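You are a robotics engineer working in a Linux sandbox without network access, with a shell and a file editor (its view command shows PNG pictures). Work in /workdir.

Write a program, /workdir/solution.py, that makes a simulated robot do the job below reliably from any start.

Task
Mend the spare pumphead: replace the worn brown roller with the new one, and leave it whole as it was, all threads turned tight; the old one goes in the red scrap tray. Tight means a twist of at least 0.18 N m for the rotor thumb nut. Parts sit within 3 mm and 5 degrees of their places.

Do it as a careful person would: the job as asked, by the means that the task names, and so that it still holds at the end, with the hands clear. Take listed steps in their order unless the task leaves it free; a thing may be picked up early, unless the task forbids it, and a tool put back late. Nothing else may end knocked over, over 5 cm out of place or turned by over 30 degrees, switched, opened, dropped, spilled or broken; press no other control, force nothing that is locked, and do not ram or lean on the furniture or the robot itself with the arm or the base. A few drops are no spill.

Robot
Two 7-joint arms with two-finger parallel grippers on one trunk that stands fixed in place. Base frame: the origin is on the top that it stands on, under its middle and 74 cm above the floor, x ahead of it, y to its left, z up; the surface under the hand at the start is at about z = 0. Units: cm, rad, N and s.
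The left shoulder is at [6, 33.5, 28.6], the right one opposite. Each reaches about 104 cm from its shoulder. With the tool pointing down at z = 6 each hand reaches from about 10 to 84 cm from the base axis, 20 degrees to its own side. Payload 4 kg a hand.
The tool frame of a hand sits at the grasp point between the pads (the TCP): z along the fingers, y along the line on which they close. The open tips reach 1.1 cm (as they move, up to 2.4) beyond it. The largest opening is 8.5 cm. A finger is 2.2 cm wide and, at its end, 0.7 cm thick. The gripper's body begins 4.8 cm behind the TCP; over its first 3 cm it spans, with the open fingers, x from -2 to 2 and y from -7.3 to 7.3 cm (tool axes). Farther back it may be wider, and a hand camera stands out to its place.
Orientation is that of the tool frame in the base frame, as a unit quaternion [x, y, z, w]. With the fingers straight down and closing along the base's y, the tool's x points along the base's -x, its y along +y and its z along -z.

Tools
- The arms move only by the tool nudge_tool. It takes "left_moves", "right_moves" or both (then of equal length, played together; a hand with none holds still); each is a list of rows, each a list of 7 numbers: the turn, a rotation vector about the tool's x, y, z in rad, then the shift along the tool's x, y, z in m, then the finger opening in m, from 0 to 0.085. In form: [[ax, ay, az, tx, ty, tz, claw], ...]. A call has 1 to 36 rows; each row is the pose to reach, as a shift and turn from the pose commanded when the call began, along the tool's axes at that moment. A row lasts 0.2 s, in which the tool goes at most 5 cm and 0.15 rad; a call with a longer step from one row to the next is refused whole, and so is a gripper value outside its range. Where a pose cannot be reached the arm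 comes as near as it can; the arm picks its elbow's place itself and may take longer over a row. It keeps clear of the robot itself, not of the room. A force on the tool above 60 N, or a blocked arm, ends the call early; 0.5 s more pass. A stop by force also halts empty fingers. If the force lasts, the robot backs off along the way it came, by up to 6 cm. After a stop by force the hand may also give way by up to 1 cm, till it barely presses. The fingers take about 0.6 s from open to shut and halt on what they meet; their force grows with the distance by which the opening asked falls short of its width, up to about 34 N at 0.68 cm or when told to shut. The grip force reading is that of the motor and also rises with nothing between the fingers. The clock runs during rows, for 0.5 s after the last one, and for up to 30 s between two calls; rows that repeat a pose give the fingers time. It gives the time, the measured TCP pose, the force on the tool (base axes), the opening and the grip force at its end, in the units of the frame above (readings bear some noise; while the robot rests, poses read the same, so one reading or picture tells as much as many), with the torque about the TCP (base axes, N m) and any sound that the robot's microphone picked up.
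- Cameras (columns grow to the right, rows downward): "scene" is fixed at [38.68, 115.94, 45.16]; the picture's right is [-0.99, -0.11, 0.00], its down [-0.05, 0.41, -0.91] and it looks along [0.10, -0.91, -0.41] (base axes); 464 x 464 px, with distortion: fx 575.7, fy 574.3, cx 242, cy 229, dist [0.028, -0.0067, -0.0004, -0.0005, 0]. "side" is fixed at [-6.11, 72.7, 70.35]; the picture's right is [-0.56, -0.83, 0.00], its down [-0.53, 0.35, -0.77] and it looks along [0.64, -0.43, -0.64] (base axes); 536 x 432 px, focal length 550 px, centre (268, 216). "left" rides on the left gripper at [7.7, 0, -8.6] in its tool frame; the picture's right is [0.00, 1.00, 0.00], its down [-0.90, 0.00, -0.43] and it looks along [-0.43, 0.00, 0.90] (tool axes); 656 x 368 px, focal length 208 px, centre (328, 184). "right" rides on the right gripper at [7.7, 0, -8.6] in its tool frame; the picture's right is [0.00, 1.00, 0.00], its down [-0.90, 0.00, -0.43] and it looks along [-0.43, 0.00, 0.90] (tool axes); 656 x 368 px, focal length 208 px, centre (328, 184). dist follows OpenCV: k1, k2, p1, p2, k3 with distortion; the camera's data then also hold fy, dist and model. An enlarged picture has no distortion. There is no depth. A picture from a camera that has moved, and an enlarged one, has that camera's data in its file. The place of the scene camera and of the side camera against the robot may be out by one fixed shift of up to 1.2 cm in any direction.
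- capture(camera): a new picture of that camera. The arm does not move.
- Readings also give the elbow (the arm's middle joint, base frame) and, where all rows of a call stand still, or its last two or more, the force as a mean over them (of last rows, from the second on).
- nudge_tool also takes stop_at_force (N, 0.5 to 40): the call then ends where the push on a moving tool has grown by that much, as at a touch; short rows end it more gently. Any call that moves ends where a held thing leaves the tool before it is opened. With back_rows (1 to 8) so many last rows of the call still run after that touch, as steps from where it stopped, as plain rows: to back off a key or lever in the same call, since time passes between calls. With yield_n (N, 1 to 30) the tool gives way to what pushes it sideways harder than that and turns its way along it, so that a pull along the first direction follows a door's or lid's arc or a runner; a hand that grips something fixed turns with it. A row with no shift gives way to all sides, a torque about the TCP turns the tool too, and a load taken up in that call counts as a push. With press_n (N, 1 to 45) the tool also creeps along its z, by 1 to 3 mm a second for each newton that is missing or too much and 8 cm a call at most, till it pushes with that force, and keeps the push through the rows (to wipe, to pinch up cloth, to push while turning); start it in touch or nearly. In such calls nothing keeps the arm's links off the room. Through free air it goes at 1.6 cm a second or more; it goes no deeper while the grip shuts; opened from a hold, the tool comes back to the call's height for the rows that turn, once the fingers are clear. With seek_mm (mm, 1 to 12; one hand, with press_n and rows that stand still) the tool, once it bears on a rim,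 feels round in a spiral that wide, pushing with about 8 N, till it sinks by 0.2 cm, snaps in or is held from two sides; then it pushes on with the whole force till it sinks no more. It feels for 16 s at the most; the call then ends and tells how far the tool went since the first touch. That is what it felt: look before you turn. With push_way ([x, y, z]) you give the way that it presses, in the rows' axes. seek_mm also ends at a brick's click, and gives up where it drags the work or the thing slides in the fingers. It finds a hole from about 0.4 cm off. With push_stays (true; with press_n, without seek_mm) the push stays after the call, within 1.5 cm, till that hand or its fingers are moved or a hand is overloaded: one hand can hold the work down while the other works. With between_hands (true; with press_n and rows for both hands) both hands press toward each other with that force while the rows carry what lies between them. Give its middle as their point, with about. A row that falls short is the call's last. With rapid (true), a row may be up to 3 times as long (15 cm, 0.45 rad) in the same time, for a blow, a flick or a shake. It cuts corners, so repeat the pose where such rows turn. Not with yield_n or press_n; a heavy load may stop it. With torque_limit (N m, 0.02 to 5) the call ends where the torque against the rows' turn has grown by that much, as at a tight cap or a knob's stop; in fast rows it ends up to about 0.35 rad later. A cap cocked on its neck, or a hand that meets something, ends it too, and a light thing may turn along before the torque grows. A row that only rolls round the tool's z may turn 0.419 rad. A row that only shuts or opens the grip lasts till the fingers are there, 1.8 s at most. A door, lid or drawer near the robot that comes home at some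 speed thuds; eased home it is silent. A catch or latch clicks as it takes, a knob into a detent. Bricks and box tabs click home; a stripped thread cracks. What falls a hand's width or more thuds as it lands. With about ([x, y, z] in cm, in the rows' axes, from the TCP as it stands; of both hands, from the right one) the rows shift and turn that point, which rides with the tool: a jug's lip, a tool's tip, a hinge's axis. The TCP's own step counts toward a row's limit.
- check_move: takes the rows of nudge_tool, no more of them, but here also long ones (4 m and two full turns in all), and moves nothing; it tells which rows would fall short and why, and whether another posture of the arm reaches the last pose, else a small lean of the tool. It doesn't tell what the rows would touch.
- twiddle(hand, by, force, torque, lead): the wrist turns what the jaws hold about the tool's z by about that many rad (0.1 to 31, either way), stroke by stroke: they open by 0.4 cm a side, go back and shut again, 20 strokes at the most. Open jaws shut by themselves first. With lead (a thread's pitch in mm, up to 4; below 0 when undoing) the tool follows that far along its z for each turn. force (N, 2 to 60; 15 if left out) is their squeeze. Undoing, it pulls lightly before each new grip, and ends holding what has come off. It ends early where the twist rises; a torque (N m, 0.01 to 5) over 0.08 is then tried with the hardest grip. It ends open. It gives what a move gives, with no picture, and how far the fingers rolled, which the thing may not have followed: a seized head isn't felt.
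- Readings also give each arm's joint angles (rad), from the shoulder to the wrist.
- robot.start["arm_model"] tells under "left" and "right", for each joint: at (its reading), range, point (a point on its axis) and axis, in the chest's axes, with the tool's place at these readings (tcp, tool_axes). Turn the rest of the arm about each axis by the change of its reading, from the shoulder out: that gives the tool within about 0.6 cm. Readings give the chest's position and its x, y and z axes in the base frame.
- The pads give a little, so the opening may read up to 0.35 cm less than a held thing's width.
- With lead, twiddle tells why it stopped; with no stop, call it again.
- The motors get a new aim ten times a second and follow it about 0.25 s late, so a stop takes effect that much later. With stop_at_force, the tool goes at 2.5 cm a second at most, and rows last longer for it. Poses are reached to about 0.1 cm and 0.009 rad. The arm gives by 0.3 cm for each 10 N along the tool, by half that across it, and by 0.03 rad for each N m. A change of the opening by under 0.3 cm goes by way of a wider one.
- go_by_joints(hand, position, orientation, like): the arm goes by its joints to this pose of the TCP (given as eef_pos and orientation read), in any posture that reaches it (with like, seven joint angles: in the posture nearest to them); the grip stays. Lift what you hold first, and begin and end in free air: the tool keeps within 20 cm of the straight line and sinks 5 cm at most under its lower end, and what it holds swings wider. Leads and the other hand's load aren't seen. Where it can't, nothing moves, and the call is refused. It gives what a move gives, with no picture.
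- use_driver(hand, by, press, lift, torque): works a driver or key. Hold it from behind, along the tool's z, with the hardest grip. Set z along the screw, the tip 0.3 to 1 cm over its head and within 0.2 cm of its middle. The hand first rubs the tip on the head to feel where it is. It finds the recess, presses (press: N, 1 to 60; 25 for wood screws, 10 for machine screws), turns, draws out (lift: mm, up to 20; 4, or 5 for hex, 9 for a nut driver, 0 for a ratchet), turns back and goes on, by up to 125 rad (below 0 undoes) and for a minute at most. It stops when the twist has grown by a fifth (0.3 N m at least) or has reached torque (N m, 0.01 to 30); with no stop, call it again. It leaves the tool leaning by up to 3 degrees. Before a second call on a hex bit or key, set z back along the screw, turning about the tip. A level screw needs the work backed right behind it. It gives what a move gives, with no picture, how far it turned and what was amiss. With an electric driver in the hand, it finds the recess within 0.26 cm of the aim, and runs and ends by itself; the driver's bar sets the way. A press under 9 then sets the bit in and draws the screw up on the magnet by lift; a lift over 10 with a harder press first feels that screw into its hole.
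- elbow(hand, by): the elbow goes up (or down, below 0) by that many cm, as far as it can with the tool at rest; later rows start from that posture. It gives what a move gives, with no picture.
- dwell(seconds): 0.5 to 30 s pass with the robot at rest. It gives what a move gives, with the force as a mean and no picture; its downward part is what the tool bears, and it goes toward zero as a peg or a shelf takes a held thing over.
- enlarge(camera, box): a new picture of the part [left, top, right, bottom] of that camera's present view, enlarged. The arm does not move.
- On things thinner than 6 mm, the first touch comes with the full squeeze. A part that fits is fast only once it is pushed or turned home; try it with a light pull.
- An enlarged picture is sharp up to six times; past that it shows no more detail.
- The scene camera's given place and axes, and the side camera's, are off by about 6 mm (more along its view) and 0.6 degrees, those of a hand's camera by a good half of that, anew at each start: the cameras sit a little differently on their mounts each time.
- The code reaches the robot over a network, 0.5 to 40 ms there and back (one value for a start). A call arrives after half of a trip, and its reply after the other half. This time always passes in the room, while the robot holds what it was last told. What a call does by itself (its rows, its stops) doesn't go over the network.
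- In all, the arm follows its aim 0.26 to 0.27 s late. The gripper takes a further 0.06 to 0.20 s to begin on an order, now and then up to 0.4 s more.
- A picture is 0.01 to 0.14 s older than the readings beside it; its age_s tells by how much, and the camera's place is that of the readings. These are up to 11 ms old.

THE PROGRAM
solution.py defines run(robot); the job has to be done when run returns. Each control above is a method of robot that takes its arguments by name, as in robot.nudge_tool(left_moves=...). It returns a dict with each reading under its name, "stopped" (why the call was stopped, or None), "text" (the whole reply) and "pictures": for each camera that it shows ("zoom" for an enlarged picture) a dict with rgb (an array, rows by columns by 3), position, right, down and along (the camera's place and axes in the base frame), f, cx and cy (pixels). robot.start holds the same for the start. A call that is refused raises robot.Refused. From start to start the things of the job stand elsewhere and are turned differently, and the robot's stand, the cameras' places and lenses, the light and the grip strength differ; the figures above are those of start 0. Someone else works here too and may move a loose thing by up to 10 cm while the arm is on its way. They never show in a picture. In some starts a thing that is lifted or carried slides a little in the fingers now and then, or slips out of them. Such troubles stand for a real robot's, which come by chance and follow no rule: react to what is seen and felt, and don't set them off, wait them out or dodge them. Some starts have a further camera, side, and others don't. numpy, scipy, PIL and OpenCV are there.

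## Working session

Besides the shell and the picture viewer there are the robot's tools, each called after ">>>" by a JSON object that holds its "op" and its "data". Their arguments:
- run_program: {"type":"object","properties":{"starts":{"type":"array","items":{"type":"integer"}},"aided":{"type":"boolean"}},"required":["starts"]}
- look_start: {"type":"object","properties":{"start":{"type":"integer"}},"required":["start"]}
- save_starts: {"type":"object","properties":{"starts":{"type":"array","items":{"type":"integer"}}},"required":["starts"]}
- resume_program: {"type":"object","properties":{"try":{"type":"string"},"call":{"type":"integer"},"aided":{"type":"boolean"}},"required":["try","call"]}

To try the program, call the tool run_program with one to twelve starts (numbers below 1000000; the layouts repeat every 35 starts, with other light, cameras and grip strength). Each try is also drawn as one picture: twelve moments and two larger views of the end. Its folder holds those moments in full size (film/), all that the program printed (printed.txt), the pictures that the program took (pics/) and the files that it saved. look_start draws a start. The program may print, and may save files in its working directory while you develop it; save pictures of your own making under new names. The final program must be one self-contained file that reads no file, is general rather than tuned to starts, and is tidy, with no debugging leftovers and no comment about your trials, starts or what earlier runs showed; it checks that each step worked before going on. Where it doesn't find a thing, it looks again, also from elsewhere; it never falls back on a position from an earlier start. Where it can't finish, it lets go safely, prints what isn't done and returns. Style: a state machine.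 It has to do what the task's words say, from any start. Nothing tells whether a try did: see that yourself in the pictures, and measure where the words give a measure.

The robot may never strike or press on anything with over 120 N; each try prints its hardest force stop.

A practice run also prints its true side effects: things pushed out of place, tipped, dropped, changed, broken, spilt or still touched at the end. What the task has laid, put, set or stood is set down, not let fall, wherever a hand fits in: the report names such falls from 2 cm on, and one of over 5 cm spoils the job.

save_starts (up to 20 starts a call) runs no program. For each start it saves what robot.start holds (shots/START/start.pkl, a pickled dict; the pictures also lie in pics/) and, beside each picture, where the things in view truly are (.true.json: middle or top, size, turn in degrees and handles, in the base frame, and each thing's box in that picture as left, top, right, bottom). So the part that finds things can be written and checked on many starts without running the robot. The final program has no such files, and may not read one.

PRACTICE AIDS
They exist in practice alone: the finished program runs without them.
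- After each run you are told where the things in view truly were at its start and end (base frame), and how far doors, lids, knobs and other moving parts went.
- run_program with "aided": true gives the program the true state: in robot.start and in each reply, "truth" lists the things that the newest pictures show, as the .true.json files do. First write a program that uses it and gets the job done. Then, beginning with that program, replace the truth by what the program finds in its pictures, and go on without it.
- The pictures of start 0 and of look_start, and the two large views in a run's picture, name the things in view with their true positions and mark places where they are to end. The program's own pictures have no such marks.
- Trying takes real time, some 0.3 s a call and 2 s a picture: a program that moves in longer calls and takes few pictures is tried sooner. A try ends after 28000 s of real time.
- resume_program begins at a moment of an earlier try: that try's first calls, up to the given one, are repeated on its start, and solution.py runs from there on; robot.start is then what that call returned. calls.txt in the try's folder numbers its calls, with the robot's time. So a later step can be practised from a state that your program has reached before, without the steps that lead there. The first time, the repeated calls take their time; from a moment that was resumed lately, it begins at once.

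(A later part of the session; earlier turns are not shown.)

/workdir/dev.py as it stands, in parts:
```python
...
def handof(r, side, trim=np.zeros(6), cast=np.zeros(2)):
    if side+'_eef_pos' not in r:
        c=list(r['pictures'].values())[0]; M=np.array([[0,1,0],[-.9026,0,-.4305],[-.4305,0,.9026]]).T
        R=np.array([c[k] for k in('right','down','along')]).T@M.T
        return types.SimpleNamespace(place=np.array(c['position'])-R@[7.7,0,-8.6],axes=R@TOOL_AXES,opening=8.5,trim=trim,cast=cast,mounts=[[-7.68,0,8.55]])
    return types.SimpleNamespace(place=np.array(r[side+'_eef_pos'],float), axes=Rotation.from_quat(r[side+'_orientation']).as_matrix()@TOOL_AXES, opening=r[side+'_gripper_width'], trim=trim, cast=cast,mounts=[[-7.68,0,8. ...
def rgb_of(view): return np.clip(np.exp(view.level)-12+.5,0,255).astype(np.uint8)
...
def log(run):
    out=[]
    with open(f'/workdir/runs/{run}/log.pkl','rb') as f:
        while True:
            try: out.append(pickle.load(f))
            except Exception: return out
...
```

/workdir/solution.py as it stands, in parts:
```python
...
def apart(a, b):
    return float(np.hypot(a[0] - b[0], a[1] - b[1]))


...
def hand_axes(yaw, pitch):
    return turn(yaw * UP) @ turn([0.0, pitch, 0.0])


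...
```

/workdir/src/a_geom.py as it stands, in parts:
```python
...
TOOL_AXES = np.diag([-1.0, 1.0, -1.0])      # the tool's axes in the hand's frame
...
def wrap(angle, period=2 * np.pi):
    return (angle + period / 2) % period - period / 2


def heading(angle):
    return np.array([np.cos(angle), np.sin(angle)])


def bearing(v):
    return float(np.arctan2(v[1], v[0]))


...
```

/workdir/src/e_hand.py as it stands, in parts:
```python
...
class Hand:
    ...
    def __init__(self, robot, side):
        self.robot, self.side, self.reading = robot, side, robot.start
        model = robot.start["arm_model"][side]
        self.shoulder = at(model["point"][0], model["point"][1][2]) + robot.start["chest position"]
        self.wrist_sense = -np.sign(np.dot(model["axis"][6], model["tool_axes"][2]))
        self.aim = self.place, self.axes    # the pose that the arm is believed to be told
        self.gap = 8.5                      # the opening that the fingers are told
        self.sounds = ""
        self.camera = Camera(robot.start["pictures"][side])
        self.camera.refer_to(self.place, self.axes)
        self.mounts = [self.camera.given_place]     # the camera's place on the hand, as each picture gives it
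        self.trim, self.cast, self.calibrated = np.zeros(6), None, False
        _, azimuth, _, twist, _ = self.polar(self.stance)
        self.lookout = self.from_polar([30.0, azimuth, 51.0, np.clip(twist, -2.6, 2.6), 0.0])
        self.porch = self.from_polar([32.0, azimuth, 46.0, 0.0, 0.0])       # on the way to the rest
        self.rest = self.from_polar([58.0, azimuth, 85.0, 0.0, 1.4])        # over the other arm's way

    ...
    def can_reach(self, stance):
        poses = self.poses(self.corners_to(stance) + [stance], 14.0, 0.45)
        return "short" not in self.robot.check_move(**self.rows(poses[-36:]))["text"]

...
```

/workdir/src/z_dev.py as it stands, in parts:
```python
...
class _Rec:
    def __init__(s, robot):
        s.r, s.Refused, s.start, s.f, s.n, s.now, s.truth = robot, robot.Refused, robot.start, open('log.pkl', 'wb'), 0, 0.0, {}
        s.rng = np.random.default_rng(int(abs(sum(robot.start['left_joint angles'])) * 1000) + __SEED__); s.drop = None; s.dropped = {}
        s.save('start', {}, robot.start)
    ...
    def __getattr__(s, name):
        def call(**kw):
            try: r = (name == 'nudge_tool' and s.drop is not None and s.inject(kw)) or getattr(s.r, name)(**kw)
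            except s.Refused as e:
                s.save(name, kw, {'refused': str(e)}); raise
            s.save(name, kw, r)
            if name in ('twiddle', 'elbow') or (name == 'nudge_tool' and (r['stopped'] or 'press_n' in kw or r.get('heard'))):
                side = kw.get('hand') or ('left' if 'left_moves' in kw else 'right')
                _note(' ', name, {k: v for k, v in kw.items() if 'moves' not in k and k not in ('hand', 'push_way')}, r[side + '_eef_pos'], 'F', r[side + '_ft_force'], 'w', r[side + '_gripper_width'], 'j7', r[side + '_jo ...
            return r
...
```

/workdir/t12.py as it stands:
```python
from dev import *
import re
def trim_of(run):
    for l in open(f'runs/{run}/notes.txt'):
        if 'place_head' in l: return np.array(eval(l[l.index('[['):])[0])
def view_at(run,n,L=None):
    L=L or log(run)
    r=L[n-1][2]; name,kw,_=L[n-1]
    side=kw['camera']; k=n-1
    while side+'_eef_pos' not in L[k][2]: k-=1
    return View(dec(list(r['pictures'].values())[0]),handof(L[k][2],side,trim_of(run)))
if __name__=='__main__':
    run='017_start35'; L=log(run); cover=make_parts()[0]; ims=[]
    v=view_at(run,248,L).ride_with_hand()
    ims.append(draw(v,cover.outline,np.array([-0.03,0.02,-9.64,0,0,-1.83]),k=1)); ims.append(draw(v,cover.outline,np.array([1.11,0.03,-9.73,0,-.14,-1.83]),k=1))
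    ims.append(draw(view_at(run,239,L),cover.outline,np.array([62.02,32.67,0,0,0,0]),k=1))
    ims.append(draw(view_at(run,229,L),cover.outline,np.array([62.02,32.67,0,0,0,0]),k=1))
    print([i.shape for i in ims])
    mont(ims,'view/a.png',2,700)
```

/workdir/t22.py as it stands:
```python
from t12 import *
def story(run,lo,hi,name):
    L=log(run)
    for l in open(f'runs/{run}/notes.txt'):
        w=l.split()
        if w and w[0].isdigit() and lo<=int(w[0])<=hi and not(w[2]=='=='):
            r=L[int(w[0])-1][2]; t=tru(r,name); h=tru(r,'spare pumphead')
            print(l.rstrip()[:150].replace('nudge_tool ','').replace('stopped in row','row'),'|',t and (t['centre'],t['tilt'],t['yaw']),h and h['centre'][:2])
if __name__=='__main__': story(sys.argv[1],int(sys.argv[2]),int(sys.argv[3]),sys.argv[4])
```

```bash
cd /workdir; cat > t31.py <<'E'
from t12 import *
run,lo,hi=sys.argv[1],int(sys.argv[2]),int(sys.argv[3]); L=log(run); M=L[0][2]['arm_model']
for i in range(lo-1,hi):
    name,kw,r=L[i]
    if name=='check_move': print(i+1,'check',r.get('text','')[:170])
    for side in('left','right'):
        if side+'_eef_pos' in r and (side+'_moves' in kw or kw.get('hand')==side):
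            A=Rotation.from_quat(r[side+'_orientation']).as_matrix()@TOOL_AXES; sh=np.array(M[side]['point'][0]); p=np.array(r[side+'_eef_pos'])
            az=bearing(p-sh); yaw=bearing((A[1,1],-A[0,1])); e=np.array(r[side+'_elbow'])-sh; out=heading(az)
            print(i+1,name[:5],len(kw.get(side+'_moves',[])),np.round(p,1),'tw %.2f pitch %.2f'%(wrap(yaw-az-np.pi),np.arctan2(-A[2,0],A[2,2])),'eout %.0f'%(out[0]*e[1]-out[1]*e[0]),np.round(r[side+'_joint angles'],2),(r['stopped'] or '')[:90].replace('the force on the tool changed by as much as was asked','touch'),*( [r['text'][:200]] if 'short' in r.get('text','') else []))
E
python t31.py 019_start67 215 324 | awk 'NR%1==0' | cut -c1-200 | tail -75
```

```text
233 elbow 0 [ 44.2 -46.1  16. ] tw -0.41 pitch -0.76 eout -15 [-0.74  1.   -0.6   1.17 -3.   -1.77  2.59] 
234 nudge 3 [ 43.9 -45.7  16. ] tw -0.12 pitch -0.50 eout -15 [-0.79  0.91 -0.87  1.38 -2.7  -1.6   2.6 ] 
235 elbow 0 [ 43.9 -45.7  16. ] tw -0.12 pitch -0.50 eout -6 [-0.5   0.75 -0.26  1.39 -3.05 -1.52  2.93] 
236 nudge 3 [ 43.5 -45.4  16. ] tw 0.17 pitch -0.25 eout -8 [-0.64  0.61 -0.54  1.65 -2.83 -1.23  2.99] 
237 nudge 3 [ 43.1 -44.9  16. ] tw 0.45 pitch -0.00 eout -14 [-0.96  0.55 -0.93  1.9  -2.6  -0.96  3.06] 
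239 nudge 7 [ 43.  -44.9   6.4] tw 0.45 pitch -0.00 eout -19 [-0.95  0.82 -0.97  2.01 -2.21 -0.85  2.71] 
240 nudge 1 [ 43.1 -45.    6.5] tw 0.45 pitch -0.00 eout -19 [-0.95  0.82 -0.98  2.   -2.21 -0.85  2.71] 
242 nudge 1 [ 43.  -44.9   6.5] tw 0.46 pitch 0.01 eout -19 [-0.96  0.82 -0.98  2.01 -2.21 -0.84  2.72] 
243 nudge 8 [ 43.  -45.    3.4] tw 0.46 pitch 0.01 eout -19 [-0.92  0.87 -0.91  2.03 -2.12 -0.78  2.66] 
244 nudge 2 [ 43.  -45.    3.4] tw 0.46 pitch 0.01 eout -19 [-0.92  0.87 -0.91  2.03 -2.12 -0.78  2.66] 
245 nudge 3 [ 43.  -44.9   4.5] tw 0.46 pitch 0.01 eout -19 [-0.93  0.85 -0.94  2.02 -2.15 -0.8   2.68] 
246 check every row is in reach
247 elbow 0 [ 43.  -44.9   4.5] tw 0.45 pitch 0.00 eout -11 [-0.7   0.69 -0.55  2.03 -2.51 -0.59  3.  ] 
248 nudge 8 [ 40.2 -30.2  13.2] tw 0.85 pitch 0.00 eout -25 [-0.79  0.86 -1.43  2.07 -2.18 -1.14  2.98] 
249 elbow 0 [ 40.2 -30.2  13.2] tw 0.85 pitch 0.00 eout -23 [-0.78  0.78 -1.34  2.07 -2.25 -1.06  3.05] 
252 nudge 1 [ 40.2 -30.3  13.2] tw 0.85 pitch 0.01 eout -23 [-0.78  0.8  -1.36  2.08 -2.22 -1.08  3.02] 
253 nudge 6 [ 40.3 -30.2  10.4] tw 0.85 pitch 0.01 eout -26 [-0.76  0.92 -1.39  2.12 -2.08 -1.12  2.9 ] 
254 nudge 1 [ 40.3 -30.2  10.4] tw 0.85 pitch 0.01 eout -26 [-0.76  0.92 -1.39  2.12 -2.08 -1.12  2.9 ] 
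255 nudge 33 [ 40.3 -30.2   7.3] tw 0.85 pitch 0.00 eout -26 [-0.73  0.97 -1.32  2.15 -1.99 -1.06  2.84] stopped in row 27 (right hand): touch; the
256 nudge 4 [ 40.2 -30.3   6.9] tw 0.85 pitch 0.02 eout -25 [-0.73  0.96 -1.3   2.17 -1.96 -1.03  2.82] stopped in row 4 (right hand): it sank and bears again, or is held from two sides; the com
257 nudge 2 [ 40.2 -30.3   6.9] tw 0.85 pitch 0.02 eout -25 [-0.73  0.96 -1.3   2.17 -1.96 -1.03  2.82] 
258 nudge 9 [ 40.1 -30.3  11. ] tw 0.85 pitch 0.02 eout -25 [-0.78  0.9  -1.4   2.13 -2.09 -1.1   2.9 ] 
260 check every row is in reach
261 nudge 8 [ 60.  -27.8  15.9] tw 0.62 pitch -0.00 eout -21 [-0.47  1.08 -1.36  1.35 -2.09 -1.49  3.05] 
262 elbow 0 [ 59.9 -27.8  15.9] tw 0.62 pitch -0.00 eout -21 [-0.47  1.07 -1.33  1.35 -2.11 -1.48  3.06] 
264 nudge 8 [ 60.1 -27.8   5.1] tw 0.61 pitch -0.00 eout -21 [-0.46  1.21 -1.23  1.45 -1.99 -1.3   2.98] 
266 nudge 1 [ 60.1 -27.8   5.2] tw 0.61 pitch -0.00 eout -21 [-0.46  1.21 -1.23  1.45 -1.99 -1.3   2.98] 
267 nudge 8 [ 60.1 -27.8   2.1] tw 0.61 pitch -0.00 eout -21 [-0.45  1.25 -1.19  1.46 -1.95 -1.25  2.96] 
268 nudge 2 [ 60.1 -27.8   2.1] tw 0.61 pitch -0.00 eout -21 [-0.45  1.25 -1.19  1.47 -1.95 -1.25  2.96] 
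269 nudge 3 [ 60.1 -27.8   3.1] tw 0.61 pitch -0.00 eout -21 [-0.45  1.24 -1.2   1.46 -1.96 -1.26  2.97] 
270 check every row is in reach
271 elbow 0 [ 60.1 -27.8   3.1] tw 0.61 pitch -0.00 eout -19 [-0.4   1.13 -1.    1.46 -2.13 -1.12  3.05] 
272 nudge 11 [ 38.8 -31.8  11.7] tw 0.89 pitch 0.01 eout -26 [-0.85  0.92 -1.47  2.14 -2.1  -1.16  2.91] 
273 elbow 0 [ 38.9 -31.7  11.8] tw 0.89 pitch 0.00 eout -23 [-0.82  0.77 -1.31  2.14 -2.22 -1.    3.06] 
276 nudge 1 [ 39.  -31.9  11.7] tw 0.89 pitch 0.00 eout -23 [-0.82  0.78 -1.32  2.13 -2.21 -1.01  3.05] 
277 nudge 2 [ 39.1 -31.9  11. ] tw 0.89 pitch 0.00 eout -24 [-0.83  0.84 -1.35  2.14 -2.15 -1.05  2.99] 
278 nudge 1 [ 39.1 -31.9  11. ] tw 0.89 pitch 0.00 eout -24 [-0.83  0.86 -1.38  2.14 -2.13 -1.07  2.97] 
279 nudge 1 [ 39.  -31.8  11. ] tw 0.90 pitch 0.00 eout -25 [-0.83  0.89 -1.41  2.14 -2.11 -1.1   2.95] 
280 nudge 29 [ 39.  -31.8   8. ] tw 0.90 pitch 0.00 eout -25 [-0.79  0.93 -1.33  2.18 -2.02 -1.05  2.89] stopped in row 28 (right hand): touch; the
281 nudge 2 [ 39.  -31.8   8. ] tw 0.90 pitch 0.00 eout -25 [-0.79  0.93 -1.33  2.18 -2.02 -1.05  2.89] 
282 nudge 9 [ 39.  -31.8  12. ] tw 0.90 pitch 0.00 eout -26 [-0.85  0.9  -1.45  2.13 -2.12 -1.15  2.95] 
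284 check every row is in reach
285 nudge 8 [ 46.1 -16.6  16.1] tw 0.80 pitch 0.00 eout -25 [-0.37  1.   -1.48  1.75 -2.13 -1.4   3.03] 
286 elbow 0 [ 46.1 -16.6  16.1] tw 0.80 pitch -0.00 eout -24 [-0.37  0.98 -1.45  1.75 -2.15 -1.38  3.05] 
288 nudge 7 [ 46.  -16.6   5.5] tw 0.80 pitch -0.00 eout -25 [-0.32  1.12 -1.28  1.86 -1.96 -1.19  2.93] 
289 nudge 1 [ 46.  -16.6   5.5] tw 0.81 pitch -0.00 eout -25 [-0.32  1.12 -1.28  1.86 -1.96 -1.19  2.94] 
290 nudge 1 [ 46.  -16.5   5.6] tw 0.81 pitch -0.00 eout -25 [-0.31  1.12 -1.28  1.86 -1.96 -1.19  2.94] 
292 nudge 1 [ 46.  -16.6   5.6] tw 0.80 pitch 0.01 eout -25 [-0.32  1.11 -1.28  1.87 -1.95 -1.18  2.92] 
293 nudge 8 [ 46.  -16.5   2.7] tw 0.80 pitch 0.01 eout -25 [-0.3   1.16 -1.23  1.88 -1.89 -1.14  2.89] 
294 nudge 2 [ 46.  -16.5   2.6] tw 0.80 pitch 0.01 eout -25 [-0.3   1.16 -1.23  1.88 -1.89 -1.14  2.89] 
295 nudge 3 [ 46.1 -16.6   3.7] tw 0.80 pitch 0.01 eout -25 [-0.31  1.14 -1.25  1.88 -1.92 -1.15  2.91] 
296 check every row is in reach
297 elbow 0 [ 46.1 -16.5   3.7] tw 0.80 pitch 0.00 eout -20 [-0.2   0.95 -0.96  1.88 -2.13 -0.9   3.06] 
298 nudge 9 [ 38.9 -31.9  12.5] tw 0.90 pitch 0.01 eout -26 [-0.86  0.89 -1.47  2.13 -2.13 -1.16  2.96] 
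299 elbow 0 [ 38.9 -31.9  12.5] tw 0.90 pitch 0.00 eout -24 [-0.85  0.82 -1.39  2.13 -2.19 -1.07  3.02] 
302 nudge 1 [ 39.  -31.9  12.5] tw 0.89 pitch 0.01 eout -25 [-0.85  0.83 -1.41  2.13 -2.17 -1.09  3.  ] 
303 nudge 2 [ 39.  -31.8  11.6] tw 0.89 pitch 0.00 eout -25 [-0.84  0.89 -1.43  2.14 -2.12 -1.12  2.95] 
304 nudge 1 [ 39.  -31.8  11.6] tw 0.89 pitch 0.00 eout -25 [-0.84  0.89 -1.43  2.14 -2.12 -1.12  2.95] 
305 nudge 24 [ 39.  -31.8  10.2] tw 0.89 pitch 0.00 eout -25 [-0.82  0.91 -1.4   2.15 -2.08 -1.09  2.92] stopped in row 14 (right hand): touch; the
306 nudge 4 [ 39.  -32.    9.2] tw 0.90 pitch 0.01 eout -26 [-0.82  0.93 -1.37  2.17 -2.05 -1.07  2.92] stopped in row 4 (right hand): it sank and bears again, or is held from two sides; the com
307 nudge 2 [ 39.  -32.    9.2] tw 0.90 pitch 0.01 eout -26 [-0.82  0.93 -1.37  2.17 -2.05 -1.07  2.92] 
308 nudge 9 [ 39.  -31.9  13.2] tw 0.90 pitch 0.01 eout -27 [-0.88  0.92 -1.52  2.12 -2.13 -1.2   2.95] 
310 check every row is in reach
311 nudge 6 [ 52.5 -23.   15.9] tw 0.84 pitch -0.01 eout -25 [-0.47  1.15 -1.58  1.6  -2.   -1.57  3.06] 
312 elbow 0 [ 52.5 -23.   16. ] tw 0.84 pitch -0.00 eout -25 [-0.47  1.15 -1.58  1.6  -2.   -1.57  3.06] 
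314 nudge 7 [ 52.5 -22.8   5.7] tw 0.84 pitch 0.00 eout -26 [-0.47  1.29 -1.45  1.71 -1.83 -1.42  2.99] 
315 nudge 1 [ 52.5 -22.8   5.7] tw 0.84 pitch 0.00 eout -26 [-0.47  1.29 -1.45  1.71 -1.83 -1.42  2.99] 
317 nudge 1 [ 52.4 -23.    5.7] tw 0.84 pitch 0.00 eout -26 [-0.47  1.29 -1.45  1.71 -1.83 -1.42  2.99] 
318 nudge 8 [ 52.4 -22.8   2.7] tw 0.84 pitch 0.00 eout -26 [-0.46  1.34 -1.42  1.73 -1.78 -1.39  2.97] 
319 nudge 2 [ 52.4 -22.8   2.7] tw 0.84 pitch 0.00 eout -26 [-0.46  1.34 -1.42  1.73 -1.78 -1.39  2.97] 
320 nudge 3 [ 52.4 -22.9   3.7] tw 0.84 pitch 0.00 eout -26 [-0.46  1.32 -1.43  1.72 -1.8  -1.4   2.97] 
321 check right hand would fall short: row 2, 3, 4, 5 (row 2: joint 6, 7 at its end (1 is at the shoulder); short by 1.8 cm and 0.122 rad; another posture of the arm reaches the la
322 check right hand would fall short: row 2, 3, 4, 5, 6 (row 2: joint 6, 7 at its end (1 is at the shoulder); short by 1.9 cm and 0.175 rad; another posture of the arm reaches the
323 check right hand would fall short: row 3, 4 (row 3: joint 6, 7 at its end (1 is at the shoulder); short by 3.9 cm and 0.122 rad; another posture of the arm reaches the last pos
324 nudge 2 [ 52.4 -22.9   3.7] tw 0.84 pitch 0.00 eout -26 [-0.46  1.32 -1.43  1.72 -1.79 -1.4   2.97] 
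```

```bash
cd /workdir; python t31.py 019_start67 196 233 | cut -c1-160 | tail -32; echo; grep -n '!!' runs/019_start70/notes.txt | head -5 | cut -c1-100; python - <<'E'
from t12 import *
L=log('019_start70'); M=L[0][2]['arm_model']['left']; print(M['range'])
E
```

```text
197 check right hand would fall short: row 2, 3 (row 2: joint 6, 7 at its end (1 is at the shoulder); short by 0.2 cm and 0.279 rad; another posture of the arm 
198 check every row is in reach
199 nudge 19 [ 40.2 -30.2  25. ] tw -1.60 pitch 0.00 eout -12 [-0.85  0.37 -1.22  1.87 -2.76 -1.17  1.12] 
202 check every row is in reach
203 nudge 3 [ 42.8 -23.2  21.6] tw -1.78 pitch 0.29 eout -9 [-0.17  0.52 -0.96  1.77 -2.48 -1.33  0.61] 
204 nudge 3 [ 43.8 -15.2  18.2] tw -1.96 pitch 0.59 eout -4 [ 0.32  0.78 -0.76  1.52 -2.34 -1.62  0.34] 
205 nudge 2 [43.5 -9.4 15.9] tw -2.09 pitch 0.78 eout -0 [ 0.57  0.98 -0.66  1.28 -2.3  -1.83  0.29] 
207 nudge 3 [43.6 -9.4 11.5] tw -2.08 pitch 0.78 eout -0 [ 0.58  1.04 -0.64  1.31 -2.28 -1.76  0.25] 
208 nudge 3 [43.5 -9.3  7.2] tw -2.09 pitch 0.78 eout 0 [ 0.59  1.11 -0.62  1.32 -2.26 -1.7   0.21] 
209 nudge 1 [43.5 -9.3  5.8] tw -2.08 pitch 0.78 eout 0 [ 0.6   1.14 -0.61  1.31 -2.25 -1.68  0.2 ] 
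211 nudge 1 [43.6 -9.4  5.8] tw -2.08 pitch 0.78 eout 0 [ 0.59  1.13 -0.61  1.32 -2.25 -1.67  0.2 ] 
212 nudge 8 [43.5 -9.4  2.7] tw -2.08 pitch 0.78 eout 1 [ 0.6   1.19 -0.6   1.31 -2.23 -1.63  0.18] 
213 nudge 2 [43.6 -9.3  2.7] tw -2.08 pitch 0.78 eout 1 [ 0.6   1.19 -0.6   1.31 -2.23 -1.64  0.18] 
214 nudge 3 [43.6 -9.3  3.7] tw -2.08 pitch 0.78 eout 1 [ 0.6   1.17 -0.6   1.31 -2.24 -1.65  0.18] 
215 check every row is in reach
216 nudge 3 [ 45.5 -13.5   6.6] tw -1.88 pitch 0.60 eout -3 [ 0.39  1.   -0.7   1.57 -2.17 -1.45  0.25] 
217 nudge 3 [ 47.4 -20.1   6.9] tw -1.59 pitch 0.33 eout -10 [ 0.01  0.85 -0.83  1.83 -2.11 -1.13  0.49] 
218 nudge 3 [ 48.2 -26.8   6.9] tw -1.29 pitch 0.05 eout -18 [-0.44  0.86 -0.99  1.9  -2.17 -0.96  0.95] 
219 elbow 0 [ 48.2 -26.9   6.9] tw -1.29 pitch 0.06 eout -5 [-0.04  0.63 -0.33  1.91 -2.73 -0.66  1.44] 
220 nudge 3 [ 47.9 -33.8   7. ] tw -0.99 pitch -0.21 eout -16 [-0.58  0.8  -0.7   1.78 -2.74 -0.87  1.87] 
221 elbow 0 [ 47.9 -33.7   7. ] tw -0.99 pitch -0.21 eout -10 [-0.38  0.71 -0.37  1.78 -3.05 -0.82  2.14] 
222 nudge 3 [ 46.4 -40.1   6.6] tw -0.70 pitch -0.48 eout -17 [-0.7   0.93 -0.6   1.54 -2.95 -1.18  2.37] 
223 elbow 0 [ 46.4 -40.1   6.6] tw -0.70 pitch -0.48 eout -16 [-0.67  0.92 -0.55  1.54 -2.99 -1.17  2.4 ] 
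224 nudge 3 [ 44.3 -46.1   6.1] tw -0.41 pitch -0.76 eout -18 [-0.79  1.2  -0.73  1.2  -2.82 -1.63  2.51] 
225 elbow 0 [ 44.2 -46.1   6. ] tw -0.41 pitch -0.76 eout -14 [-0.69  1.13 -0.48  1.21 -3.   -1.59  2.66] 
226 nudge 5 [ 44.2 -46.1   3.5] tw -0.41 pitch -0.76 eout -17 [-0.76  1.21 -0.64  1.2  -2.86 -1.58  2.56] 
227 nudge 16 [ 44.3 -46.1   2.8] tw -0.41 pitch -0.76 eout -20 [-0.83  1.29 -0.83  1.19 -2.71 -1.61  2.45] stopped in row 9 (right hand): touch; the 
228 nudge 2 [ 44.3 -46.1   2.8] tw -0.41 pitch -0.76 eout -20 [-0.83  1.29 -0.83  1.19 -2.71 -1.61  2.45] 
229 nudge 9 [ 44.2 -46.1   6.9] tw -0.41 pitch -0.76 eout -20 [-0.84  1.23 -0.86  1.2  -2.74 -1.67  2.43] 
231 check every row is in reach
232 nudge 3 [ 44.2 -46.1  16.1] tw -0.41 pitch -0.76 eout -19 [-0.85  1.1  -0.91  1.16 -2.82 -1.81  2.41] 
233 elbow 0 [ 44.2 -46.1  16. ] tw -0.41 pitch -0.76 eout -15 [-0.74  1.   -0.6   1.17 -3.   -1.77  2.59] 

37:  67  267.1 !! Trouble('the left hand did not get to its place (DRILL: the held thing left the to
92: 134  347.4 !! Trouble('the left hand did not get to its place (DRILL: the held thing left the to
100: 151  369.1 !! Trouble('the left hand did not get to its place (it fell short)')
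110: 170  397.2 !! Trouble('the left hand did not get to its place (it fell short)')
120: 189  422.2 !! Trouble('the left hand did not get to its place (it fell short)')
[[-3.05433, 3.05433], [-2.19911, 2.19911], [-3.05433, 3.05433], [0.03491, 2.53073], [-3.05433, 3.05433], [-2.04204, 2.04204], [-3.05433, 3.05433]]
```

```bash
cd /workdir; python t31.py 019_start67 150 196 | cut -c1-160 | grep -v check| tail -24; echo;  python t31.py 019_start70 134 172 | cut -c1-200 | tail -32; python - <<'E'
from t12 import *
import os
for run in sorted(os.listdir('runs')):
    if run[:3] in ('016','017','018','019'):
        L=log(run); neg=[i+1 for i,(n,k,r) in enumerate(L) for s in('left','right') if s+'_joint angles' in r and r[s+'_joint angles'][5]<0 and r[s+'_eef_pos'][2]<56]
        if neg: print(run,len(neg),neg[0],neg[-1],len(L))
E
```

```text
164 nudge 3 [ 50.  -36.8   7.4] tw -0.55 pitch -0.16 eout -7 [-0.31  0.72 -0.26  1.68  0.11  0.9  -0.61] 
165 nudge 3 [ 52.2 -38.8   7.4] tw -0.51 pitch 0.19 eout -0 [-0.12  0.59 -0.07  1.94  0.3   0.47 -0.84] 
166 nudge 3 [ 54.2 -40.9   7.4] tw -0.47 pitch 0.54 eout 15 [ 0.48  0.67  0.61  2.18  0.48 -0.06 -1.18] 
167 elbow 0 [ 54.2 -41.    7.4] tw -0.47 pitch 0.54 eout 9 [ 0.24  0.61  0.28  2.17 -1.23 -0.18  0.57] 
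168 nudge 2 [ 55.4 -42.4   7. ] tw -0.46 pitch 0.78 eout 8 [ 0.12  0.72  0.02  2.28 -0.86 -0.67  0.14] 
170 nudge 6 [ 55.4 -42.5   4.1] tw -0.46 pitch 0.78 eout 8 [ 0.11  0.81 -0.    2.28 -0.79 -0.74  0.06] 
171 nudge 16 [ 55.5 -42.4   3.2] tw -0.46 pitch 0.78 eout 8 [ 0.1   0.84 -0.01  2.27 -0.78 -0.76  0.03] stopped in row 12 (right hand): touch; the
172 nudge 2 [ 55.4 -42.4   3.2] tw -0.46 pitch 0.78 eout 8 [ 0.1   0.84 -0.01  2.27 -0.78 -0.76  0.03] 
173 nudge 9 [ 55.4 -42.4   7.2] tw -0.46 pitch 0.78 eout 8 [ 0.14  0.71  0.04  2.28 -0.86 -0.66  0.13] 
177 nudge 3 [ 55.5 -42.4  16.1] tw -0.46 pitch 0.78 eout 9 [ 0.33  0.46  0.29  2.24 -1.2  -0.4   0.54] 
178 nudge 3 [ 52.2 -33.   16.1] tw -0.61 pitch 0.57 eout 4 [ 0.26  0.38 -0.03  2.14 -2.03 -0.5   1.28] 
179 nudge 3 [ 47.5 -25.   16. ] tw -0.77 pitch 0.35 eout -1 [ 0.18  0.36 -0.29  2.05 -2.47 -0.67  1.61] 
180 nudge 3 [ 41.4 -18.8  16. ] tw -0.93 pitch 0.15 eout -4 [ 0.12  0.36 -0.46  2.01 -2.73 -0.78  1.76] 
181 nudge 2 [ 37.  -15.8  16.1] tw -1.03 pitch 0.00 eout -6 [ 0.1   0.36 -0.53  2.02 -2.89 -0.83  1.85] 
183 nudge 7 [ 37.  -15.8   6.4] tw -1.03 pitch 0.00 eout -8 [ 0.18  0.57 -0.45  2.13 -2.67 -0.54  1.64] 
185 nudge 1 [ 37.  -15.8   6.5] tw -1.03 pitch 0.00 eout -8 [ 0.18  0.57 -0.45  2.13 -2.67 -0.54  1.64] 
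186 nudge 8 [ 37.  -15.8   3.5] tw -1.03 pitch 0.00 eout -7 [ 0.23  0.64 -0.38  2.15 -2.6  -0.45  1.58] 
187 nudge 2 [ 37.  -15.7   3.5] tw -1.03 pitch 0.00 eout -7 [ 0.23  0.63 -0.39  2.15 -2.6  -0.46  1.58] 
188 nudge 3 [ 37.  -15.7   4.5] tw -1.03 pitch 0.00 eout -8 [ 0.22  0.61 -0.4   2.14 -2.64 -0.48  1.61] 
190 nudge 13 [ 40.2 -30.3  13.2] tw 0.85 pitch 0.00 eout -23 [-0.78  0.78 -1.33  2.07 -2.26 -1.06  3.07] DRILL: the held thing left the tool
191 nudge 2 [ 40.2 -30.3  13.2] tw 0.85 pitch 0.00 eout -23 [-0.78  0.78 -1.33  2.07 -2.26 -1.06  3.07] 
192 nudge 6 [ 40.2 -30.2  16. ] tw 0.85 pitch 0.00 eout -24 [-0.83  0.79 -1.45  2.03 -2.28 -1.17  3.06] 
194 nudge 3 [ 40.2 -30.2  25.1] tw 0.85 pitch 0.00 eout -25 [-0.89  0.8  -1.74  1.87 -2.35 -1.48  3.06] 
195 elbow 0 [ 40.2 -30.2  25. ] tw 0.85 pitch -0.00 eout -25 [-0.89  0.8  -1.74  1.87 -2.35 -1.48  3.06] 

145 check left hand would fall short: row 8, 9 (row 8: joint 6, 7 at its end (1 is at the shoulder); short by 0.2 cm and 0.279 rad; another posture of the arm reaches the last pose
146 nudge 6 [43.  36.9 17.9] tw 2.00 pitch 0.00 eout 7 [-0.55  0.37 -0.57  1.93 -2.89 -0.92  0.88] 
148 nudge 16 [43.1 36.6 18.1] tw 0.00 pitch -0.00 eout 16 [-0.86  0.56 -1.11  1.91 -2.56 -1.04  2.54] 
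149 elbow 0 [43.1 36.6 18. ] tw 0.01 pitch -0.00 eout 5 [-0.45  0.35 -0.46  1.92 -2.95 -0.91  2.94] 
151 nudge 16 [43.1 36.6 17.9] tw -1.28 pitch 0.00 eout 27 [-0.77  1.46 -2.14  1.92 -1.9  -2.05  3.05]  time: 369.1
left_eef_pos: [43.09, 36.58, 17.92]
left_orientation: [0.829, -0.559, 0.003, -0.001]
left_ft_force: [0.3, 0.0, -0.5]
left_torque: [0.01, 0.0, 0.01]
left_gripper_width: 8.54
left_gripper_fo
152 nudge 2 [43.  36.5 17.9] tw -1.28 pitch 0.00 eout 27 [-0.76  1.46 -2.13  1.92 -1.9  -2.05  3.05] 
153 check every row is in reach
154 nudge 6 [35.4 50.2 24.9] tw -1.28 pitch -0.00 eout 28 [-1.26  1.25 -2.17  1.88 -2.1  -2.    3.06] 
155 elbow 0 [35.4 50.2 25. ] tw -1.28 pitch -0.00 eout 28 [-1.26  1.25 -2.17  1.88 -2.1  -2.    3.06] 
158 check every row is in reach
159 nudge 22 [35.4 50.6 25.1] tw 1.48 pitch 0.00 eout 22 [-1.54  0.65 -1.6   1.86 -2.47 -1.36  0.9 ] 
160 elbow 0 [35.4 50.5 25.1] tw 1.47 pitch 0.00 eout 5 [-1.14  0.21 -0.71  1.87 -2.99 -1.12  1.5 ] 
161 nudge 1 [35.3 50.5 25.1] tw 1.59 pitch -0.01 eout 5 [-1.13  0.21 -0.69  1.87 -3.   -1.12  1.4 ] 
164 check left hand would fall short: row 8, 9 (row 8: joint 6, 7 at its end (1 is at the shoulder); short by 0.2 cm and 0.279 rad; another posture of the arm reaches the last pose
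165 nudge 6 [43.  36.8 18. ] tw 2.00 pitch -0.00 eout 9 [-0.64  0.4  -0.71  1.92 -2.82 -0.93  0.82] 
167 nudge 16 [43.  36.7 18. ] tw -0.01 pitch 0.00 eout 18 [-0.92  0.63 -1.24  1.92 -2.46 -1.1   2.45] 
168 elbow 0 [43.  36.7 18. ] tw -0.00 pitch 0.00 eout 3 [-0.28  0.32 -0.23  1.94 -3.05 -0.9   3.05] 
170 nudge 16 [42.9 36.5 18. ] tw -1.29 pitch -0.00 eout 27 [-0.76  1.45 -2.14  1.93 -1.91 -2.05  3.05]  time: 397.2
left_eef_pos: [42.86, 36.47, 17.98]
left_orientation: [0.827, -0.562, 0.0, -0.003]
left_ft_force: [-1.2, 0.6, 0.0]
left_torque: [0.04, 0.02, 0.01]
left_gripper_width: 8.54
left_gripper_for
171 nudge 2 [42.9 36.5 18. ] tw -1.29 pitch -0.00 eout 27 [-0.76  1.45 -2.14  1.93 -1.91 -2.05  3.05] 
172 check every row is in reach
018_start49 15 114 384 504
018_start50 12 133 148 449
018_start53 3 293 295 360
019_start61 5 105 109 273
019_start67 144 166 389 389
019_start70 136 94 333 333
```

```bash
cd /workdir; cat src/[a-e]_*.py > solution.py; cat >> solution.py <<'E'

def run(robot):
    side = 'right' if robot.start['right_eef_pos'][2] < 50 else 'left'
    import pickle
    st = robot.start
    if 'arm_model' not in st:
        print(list(st))
    sh = np.array([6, -33.5 if side == 'right' else 33.5, 28.6])
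    p = np.array(st[side + '_eef_pos']); az = bearing(p - sh)
    print('from', p, st[side + '_joint angles'])
    for r, z in ((apart(p, sh), 25), (apart(p, sh), 32), (45, 32), (45, 40), (30, 51)):
        axes = hand_axes(az + np.pi, 0) @ TOOL_AXES
        try:
            res = robot.go_by_joints(hand=side, position=[*(sh[:2] + r * heading(az)).tolist(), z], orientation=Rotation.from_matrix(axes).as_quat().tolist(), like=[az, 0.4, 0, 1.7, 0, 1.0, 0])
            print(r, z, res['time'], res['stopped'], res[side + '_eef_pos'], res[side + '_joint angles'], res['text'][-300:]); break
        except robot.Refused as e:
            print(r, z, 'refused', e)
E
sed -n '180,184p' runs/019_start67/calls.txt | cut -c1-120
```

```text
180 476.5 s nudge_tool
181 476.5 s enlarge
182 478.5 s nudge_tool
183 478.5 s enlarge
184 479.3 s nudge_tool
```

>>> {"op": "resume_program", "data": {"try": "019_start67", "call": 181, "aided": true}}

```text
start 67: the program ran to its end; ended at 489 s after 1 calls; force stops 0; side effects: none; picture: runs/020_start67/film.png
truly, at the start (base frame, cm): spare pumphead middle [39.0, -31.9, 4.2], turned 143.0 degrees; new roller middle [37.1, -15.8, 1.2], turned 171.0 degrees; white roller middle [36.9, -31.7, 4.7], turned 143.0 degrees; white roller middle [39.8, -33.9, 4.7], turned 143.0 degrees; rotor disc middle [39.0, -31.9, 6.3], turned 143.0 degrees; brass collar middle [39.0, -31.9, 7.2], turned 143.0 degrees; rotor thumb nut middle [39.0, -31.9, 8.6], turned 143.0 degrees; clear rotor cover middle [39.0, -31.9, 7.6], turned 143.0 degrees; worn brown roller middle [40.3, -30.2, 4.7], turned 143.0 degrees; red scrap tray top [56.6, -43.2, 0.4], turned 166.0 degrees; red scrap tray middle [56.6, -43.2, 1.4], turned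 166.0 degrees; green spares tray middle [29.7, -9.7, 0.6], turned 135.0 degrees
truly, at the end (base frame, cm): spare pumphead middle [39.0, -31.9, 4.2], turned 143.0 degrees; new roller middle [37.1, -15.8, 1.2], turned 171.0 degrees; white roller middle [36.9, -31.7, 4.7], turned 143.0 degrees; white roller middle [39.8, -33.9, 4.7], turned 143.0 degrees; rotor disc middle [66.8, -20.2, 2.8], turned 18.0 degrees; brass collar middle [46.2, -16.7, 0.6], turned 158.0 degrees; rotor thumb nut middle [52.7, -23.0, 0.9], turned -160.0 degrees; clear rotor cover middle [35.5, -51.9, 4.6], turned 114.0 degrees; worn brown roller middle [47.2, -41.0, 1.0], turned -124.0 degrees; red scrap tray top [56.0, -44.1, 0.4], turned 166.0 degrees; green spares tray middle [29.7, -9.7, 0.6], turned 135.0 degrees; red scrap tray middle [56.0, -44.1, 1.4], turned 166.0 degrees
from [ 37.   -15.72  15.56] [0.134, 0.358, -0.487, 2.026, -2.897, -0.803, 1.848]
35.7369332763739 25 489.4 None [37.06, -15.73, 24.99] [0.356, 0.183, -0.171, 1.854, 0.031, 1.107, -0.016] 0.8, -0.1]
right_torque: [-0.03, 0.0, 0.0]
right_gripper_width: 3.6
right_gripper_force: 0.0
right_joint angles: [0.356, 0.183, -0.171, 1.854, 0.031, 1.107, -0.016]
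right_elbow: [13.24, -30.9, 70.11]
chest position: [0.01, -0.01, 28.58]
chest axes: [[1.0, 0.0, 0.0], [0.0, 1.0, 0.0], [0.0, 0.0, 1.0]]
```

View /workdir/runs/020_start67/film.png

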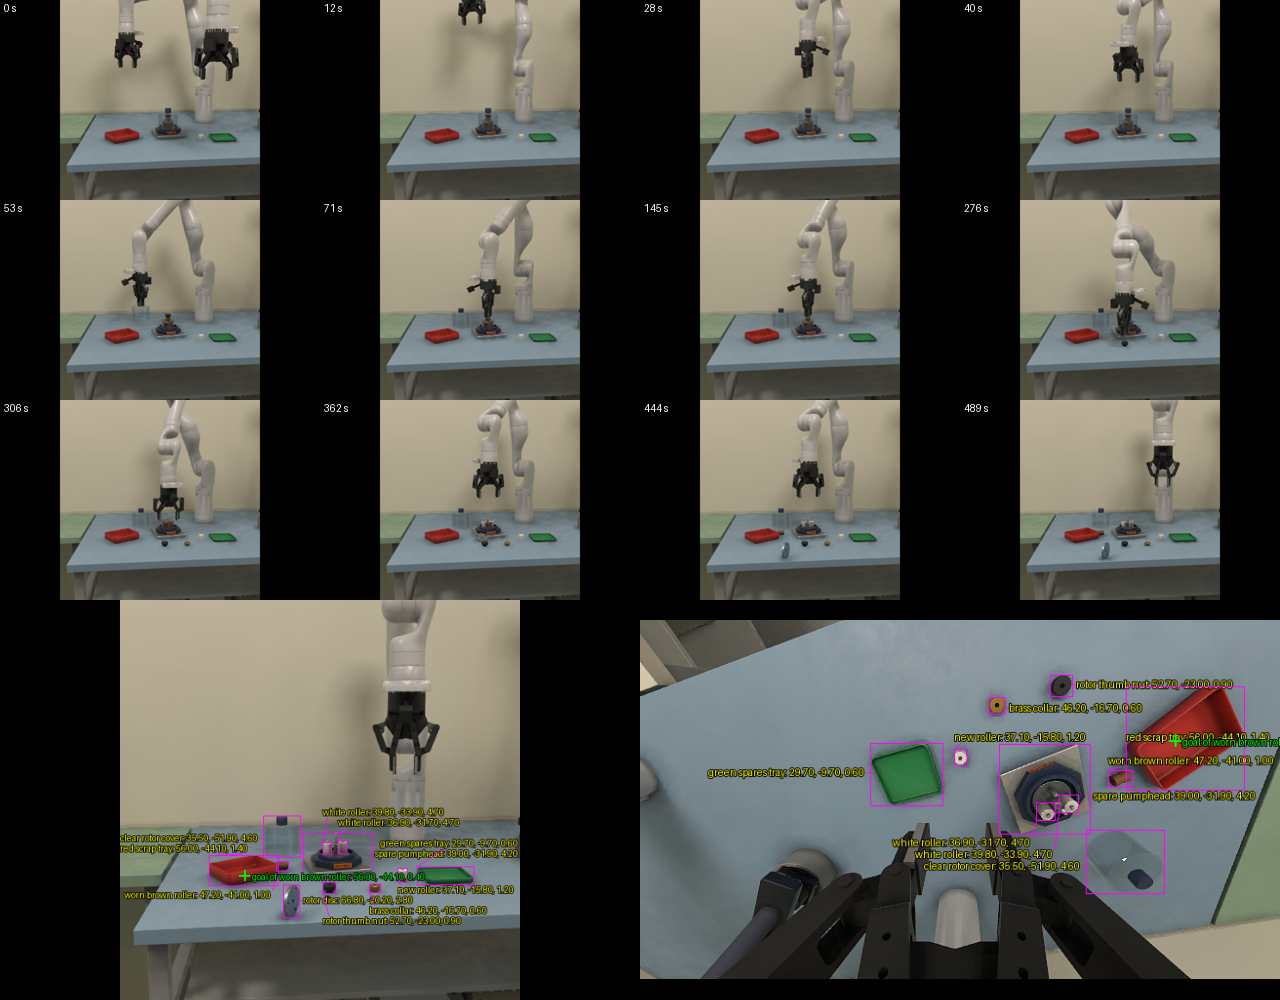

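```bash
cd /workdir; python t22.py 019_start67 100 184 'rotor disc' | cut -c1-200 | grep -v 'judge.*\] 0\.[0-5]' | head -40
```

```text
 104  317.9    judge disc [ 49.03 -31.68  -0.     0.     0.    -1.38] 0.69 | ([49.2, -31.6, 1.2], 19, 130.0) [39.0, -31.9]
 111  328.6    head [ 0.05  0.01  0.    0.    0.   -0.  ] | ([49.2, -31.6, 1.2], 19, 130.0) [39.0, -31.9]
 111  328.6    comb disc [ 49.05 -31.39   0.78   0.2    0.26  -1.37] mid [ 49.13 -31.45   1.07] true [49.2, -31.6, 1.2] tilt 19 cpu 52.90 | ([49.2, -31.6, 1.2], 19, 130.0) [39.0, -31.9]
 112  328.6    choose right [ 49.13 -31.45   2.57   2.76   0.  ] polar [43.15 -0.42] of 80 | ([49.2, -31.6, 1.2], 19, 130.0) [39.0, -31.9]
 121  372.7    choose right [ 59.74 -27.9    1.41   2.76   0.31] polar [53.98 -0.48] of 24 | ([49.3, -31.5, 2.1], 19, 130.0) [39.0, -31.9]
 124  378.4   {'stop_at_force': 3} [59.75, -27.8, 2.28] F [0.1, -0.1, 0.4] w 5.61 j7 -1.03   row 9 (right hand): touch | ([60.1, -27.9, 1.5], 5, 132.0) [39.0, -31.9]
 127  382.1    judge disc [ 60.02 -27.8    0.02   0.     0.    -1.38] 0.99 | ([60.1, -27.9, 0.3], 0, 131.0) [39.0, -31.9]
 131  386.4    head [-0.05  0.01  0.    0.    0.    0.  ] | ([60.1, -27.9, 0.3], 0, 131.0) [39.0, -31.9]
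 133  386.4    choose right [ 40.18 -30.17   7.     4.07   0.  ] polar [34.29  0.85] of 2 | ([60.1, -27.9, 0.3], 0, 131.0) [39.0, -31.9]
 139  397.3    choose right [ 56.32 -43.02   3.62   3.81   0.  ] polar [51.3   0.86] of 24 | ([60.1, -27.9, 0.3], 0, 131.0) [39.0, -31.9]
 139  397.3    drill at 9.30 | ([60.1, -27.9, 0.3], 0, 131.0) [39.0, -31.9]
 140  401.3   {} [51.8, -38.2, 7.34] F [0.5, 0.0, 0.3] w 0.01 j7 0.53   DRILL: the held thing left the tool | ([60.1, -27.9, 0.3], 0, 131.0) [39.0, -31.9]
 140  401.3 !! Trouble('the right hand did not get to its place (DRILL: the held thing left the tool)') | ([60.1, -27.9, 0.3], 0, 131.0) [39.0, -31.9]
 146  407.5    judge worn roller [ 48.91 -35.8    0.96  -0.95  -1.3    0.74] 0.88 | ([60.1, -27.9, 0.3], 0, 131.0) [39.0, -31.9]
 153  418.3    head [ 0.06 -0.01  0.    0.    0.   -0.  ] | ([60.1, -27.9, 0.3], 0, 131.0) [39.0, -31.9]
 153  418.3    comb worn roller [ 48.93 -35.79   0.96  -0.94  -1.26   0.74] mid [ 47.96 -35.07   0.96] true [48.0, -35.2, 1.0] tilt 90 cpu 23.10 | ([60.1, -27.9, 0.3], 0, 131.0) [39.0, -31.9]
 154  418.3    red 0.00 | ([60.1, -27.9, 0.3], 0, 131.0) [39.0, -31.9]
 155  418.3    choose right [ 48.59 -35.53   2.8    2.5   -0.4 ] polar [42.65 -0.58] of 120 | ([60.1, -27.9, 0.3], 0, 131.0) [39.0, -31.9]
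 163  452.2    choose right [ 55.47 -42.47   2.69   2.5    0.78] polar [50.35 -0.45] of 24 | ([60.1, -27.9, 0.3], 0, 131.0) [39.0, -31.9]
 167  460.6   elbow {'by': 15} [54.2, -40.97, 7.4] F [-0.3, 0.7, 0.3] w 2.01 j7 0.57 | ([60.1, -27.9, 0.3], 0, 131.0) [39.0, -31.9]
 169  461.6    red 0.86 | ([60.1, -27.9, 0.3], 0, 131.0) [39.0, -31.9]
 171  466.2   {'stop_at_force': 3} [55.46, -42.42, 3.17] F [-0.4, -0.2, 0.6] w 2.01 j7 0.03   row 12 (right hand): touch | ([60.1, -27.9, 0.3], 0, 131.0) [39.0, -31.9]
 174  469.7    judge worn roller [ 55.97 -42.77   0.4    0.     0.     1.12] 0.94 | ([60.1, -27.9, 0.3], 0, 131.0) [39.0, -31.9]
 175  469.7    red 0.97 | ([60.1, -27.9, 0.3], 0, 131.0) [39.0, -31.9]
 176  469.7    choose right [ 37.04 -15.81   3.5    2.62   0.  ] polar [35.48 -1.03] of 420 | ([60.1, -27.9, 0.3], 0, 131.0) [39.0, -31.9]
 182  476.5    judge new roller [ 37.01 -15.69   0.     0.     0.     0.  ] 0.97 | ([60.1, -27.9, 0.3], 0, 131.0) [39.0, -31.9]
 184  478.5    judge new roller [ 37.03 -15.68   0.01   0.     0.     0.  ] 0.98 | ([60.1, -27.9, 0.3], 0, 131.0) [39.0, -31.9]
```

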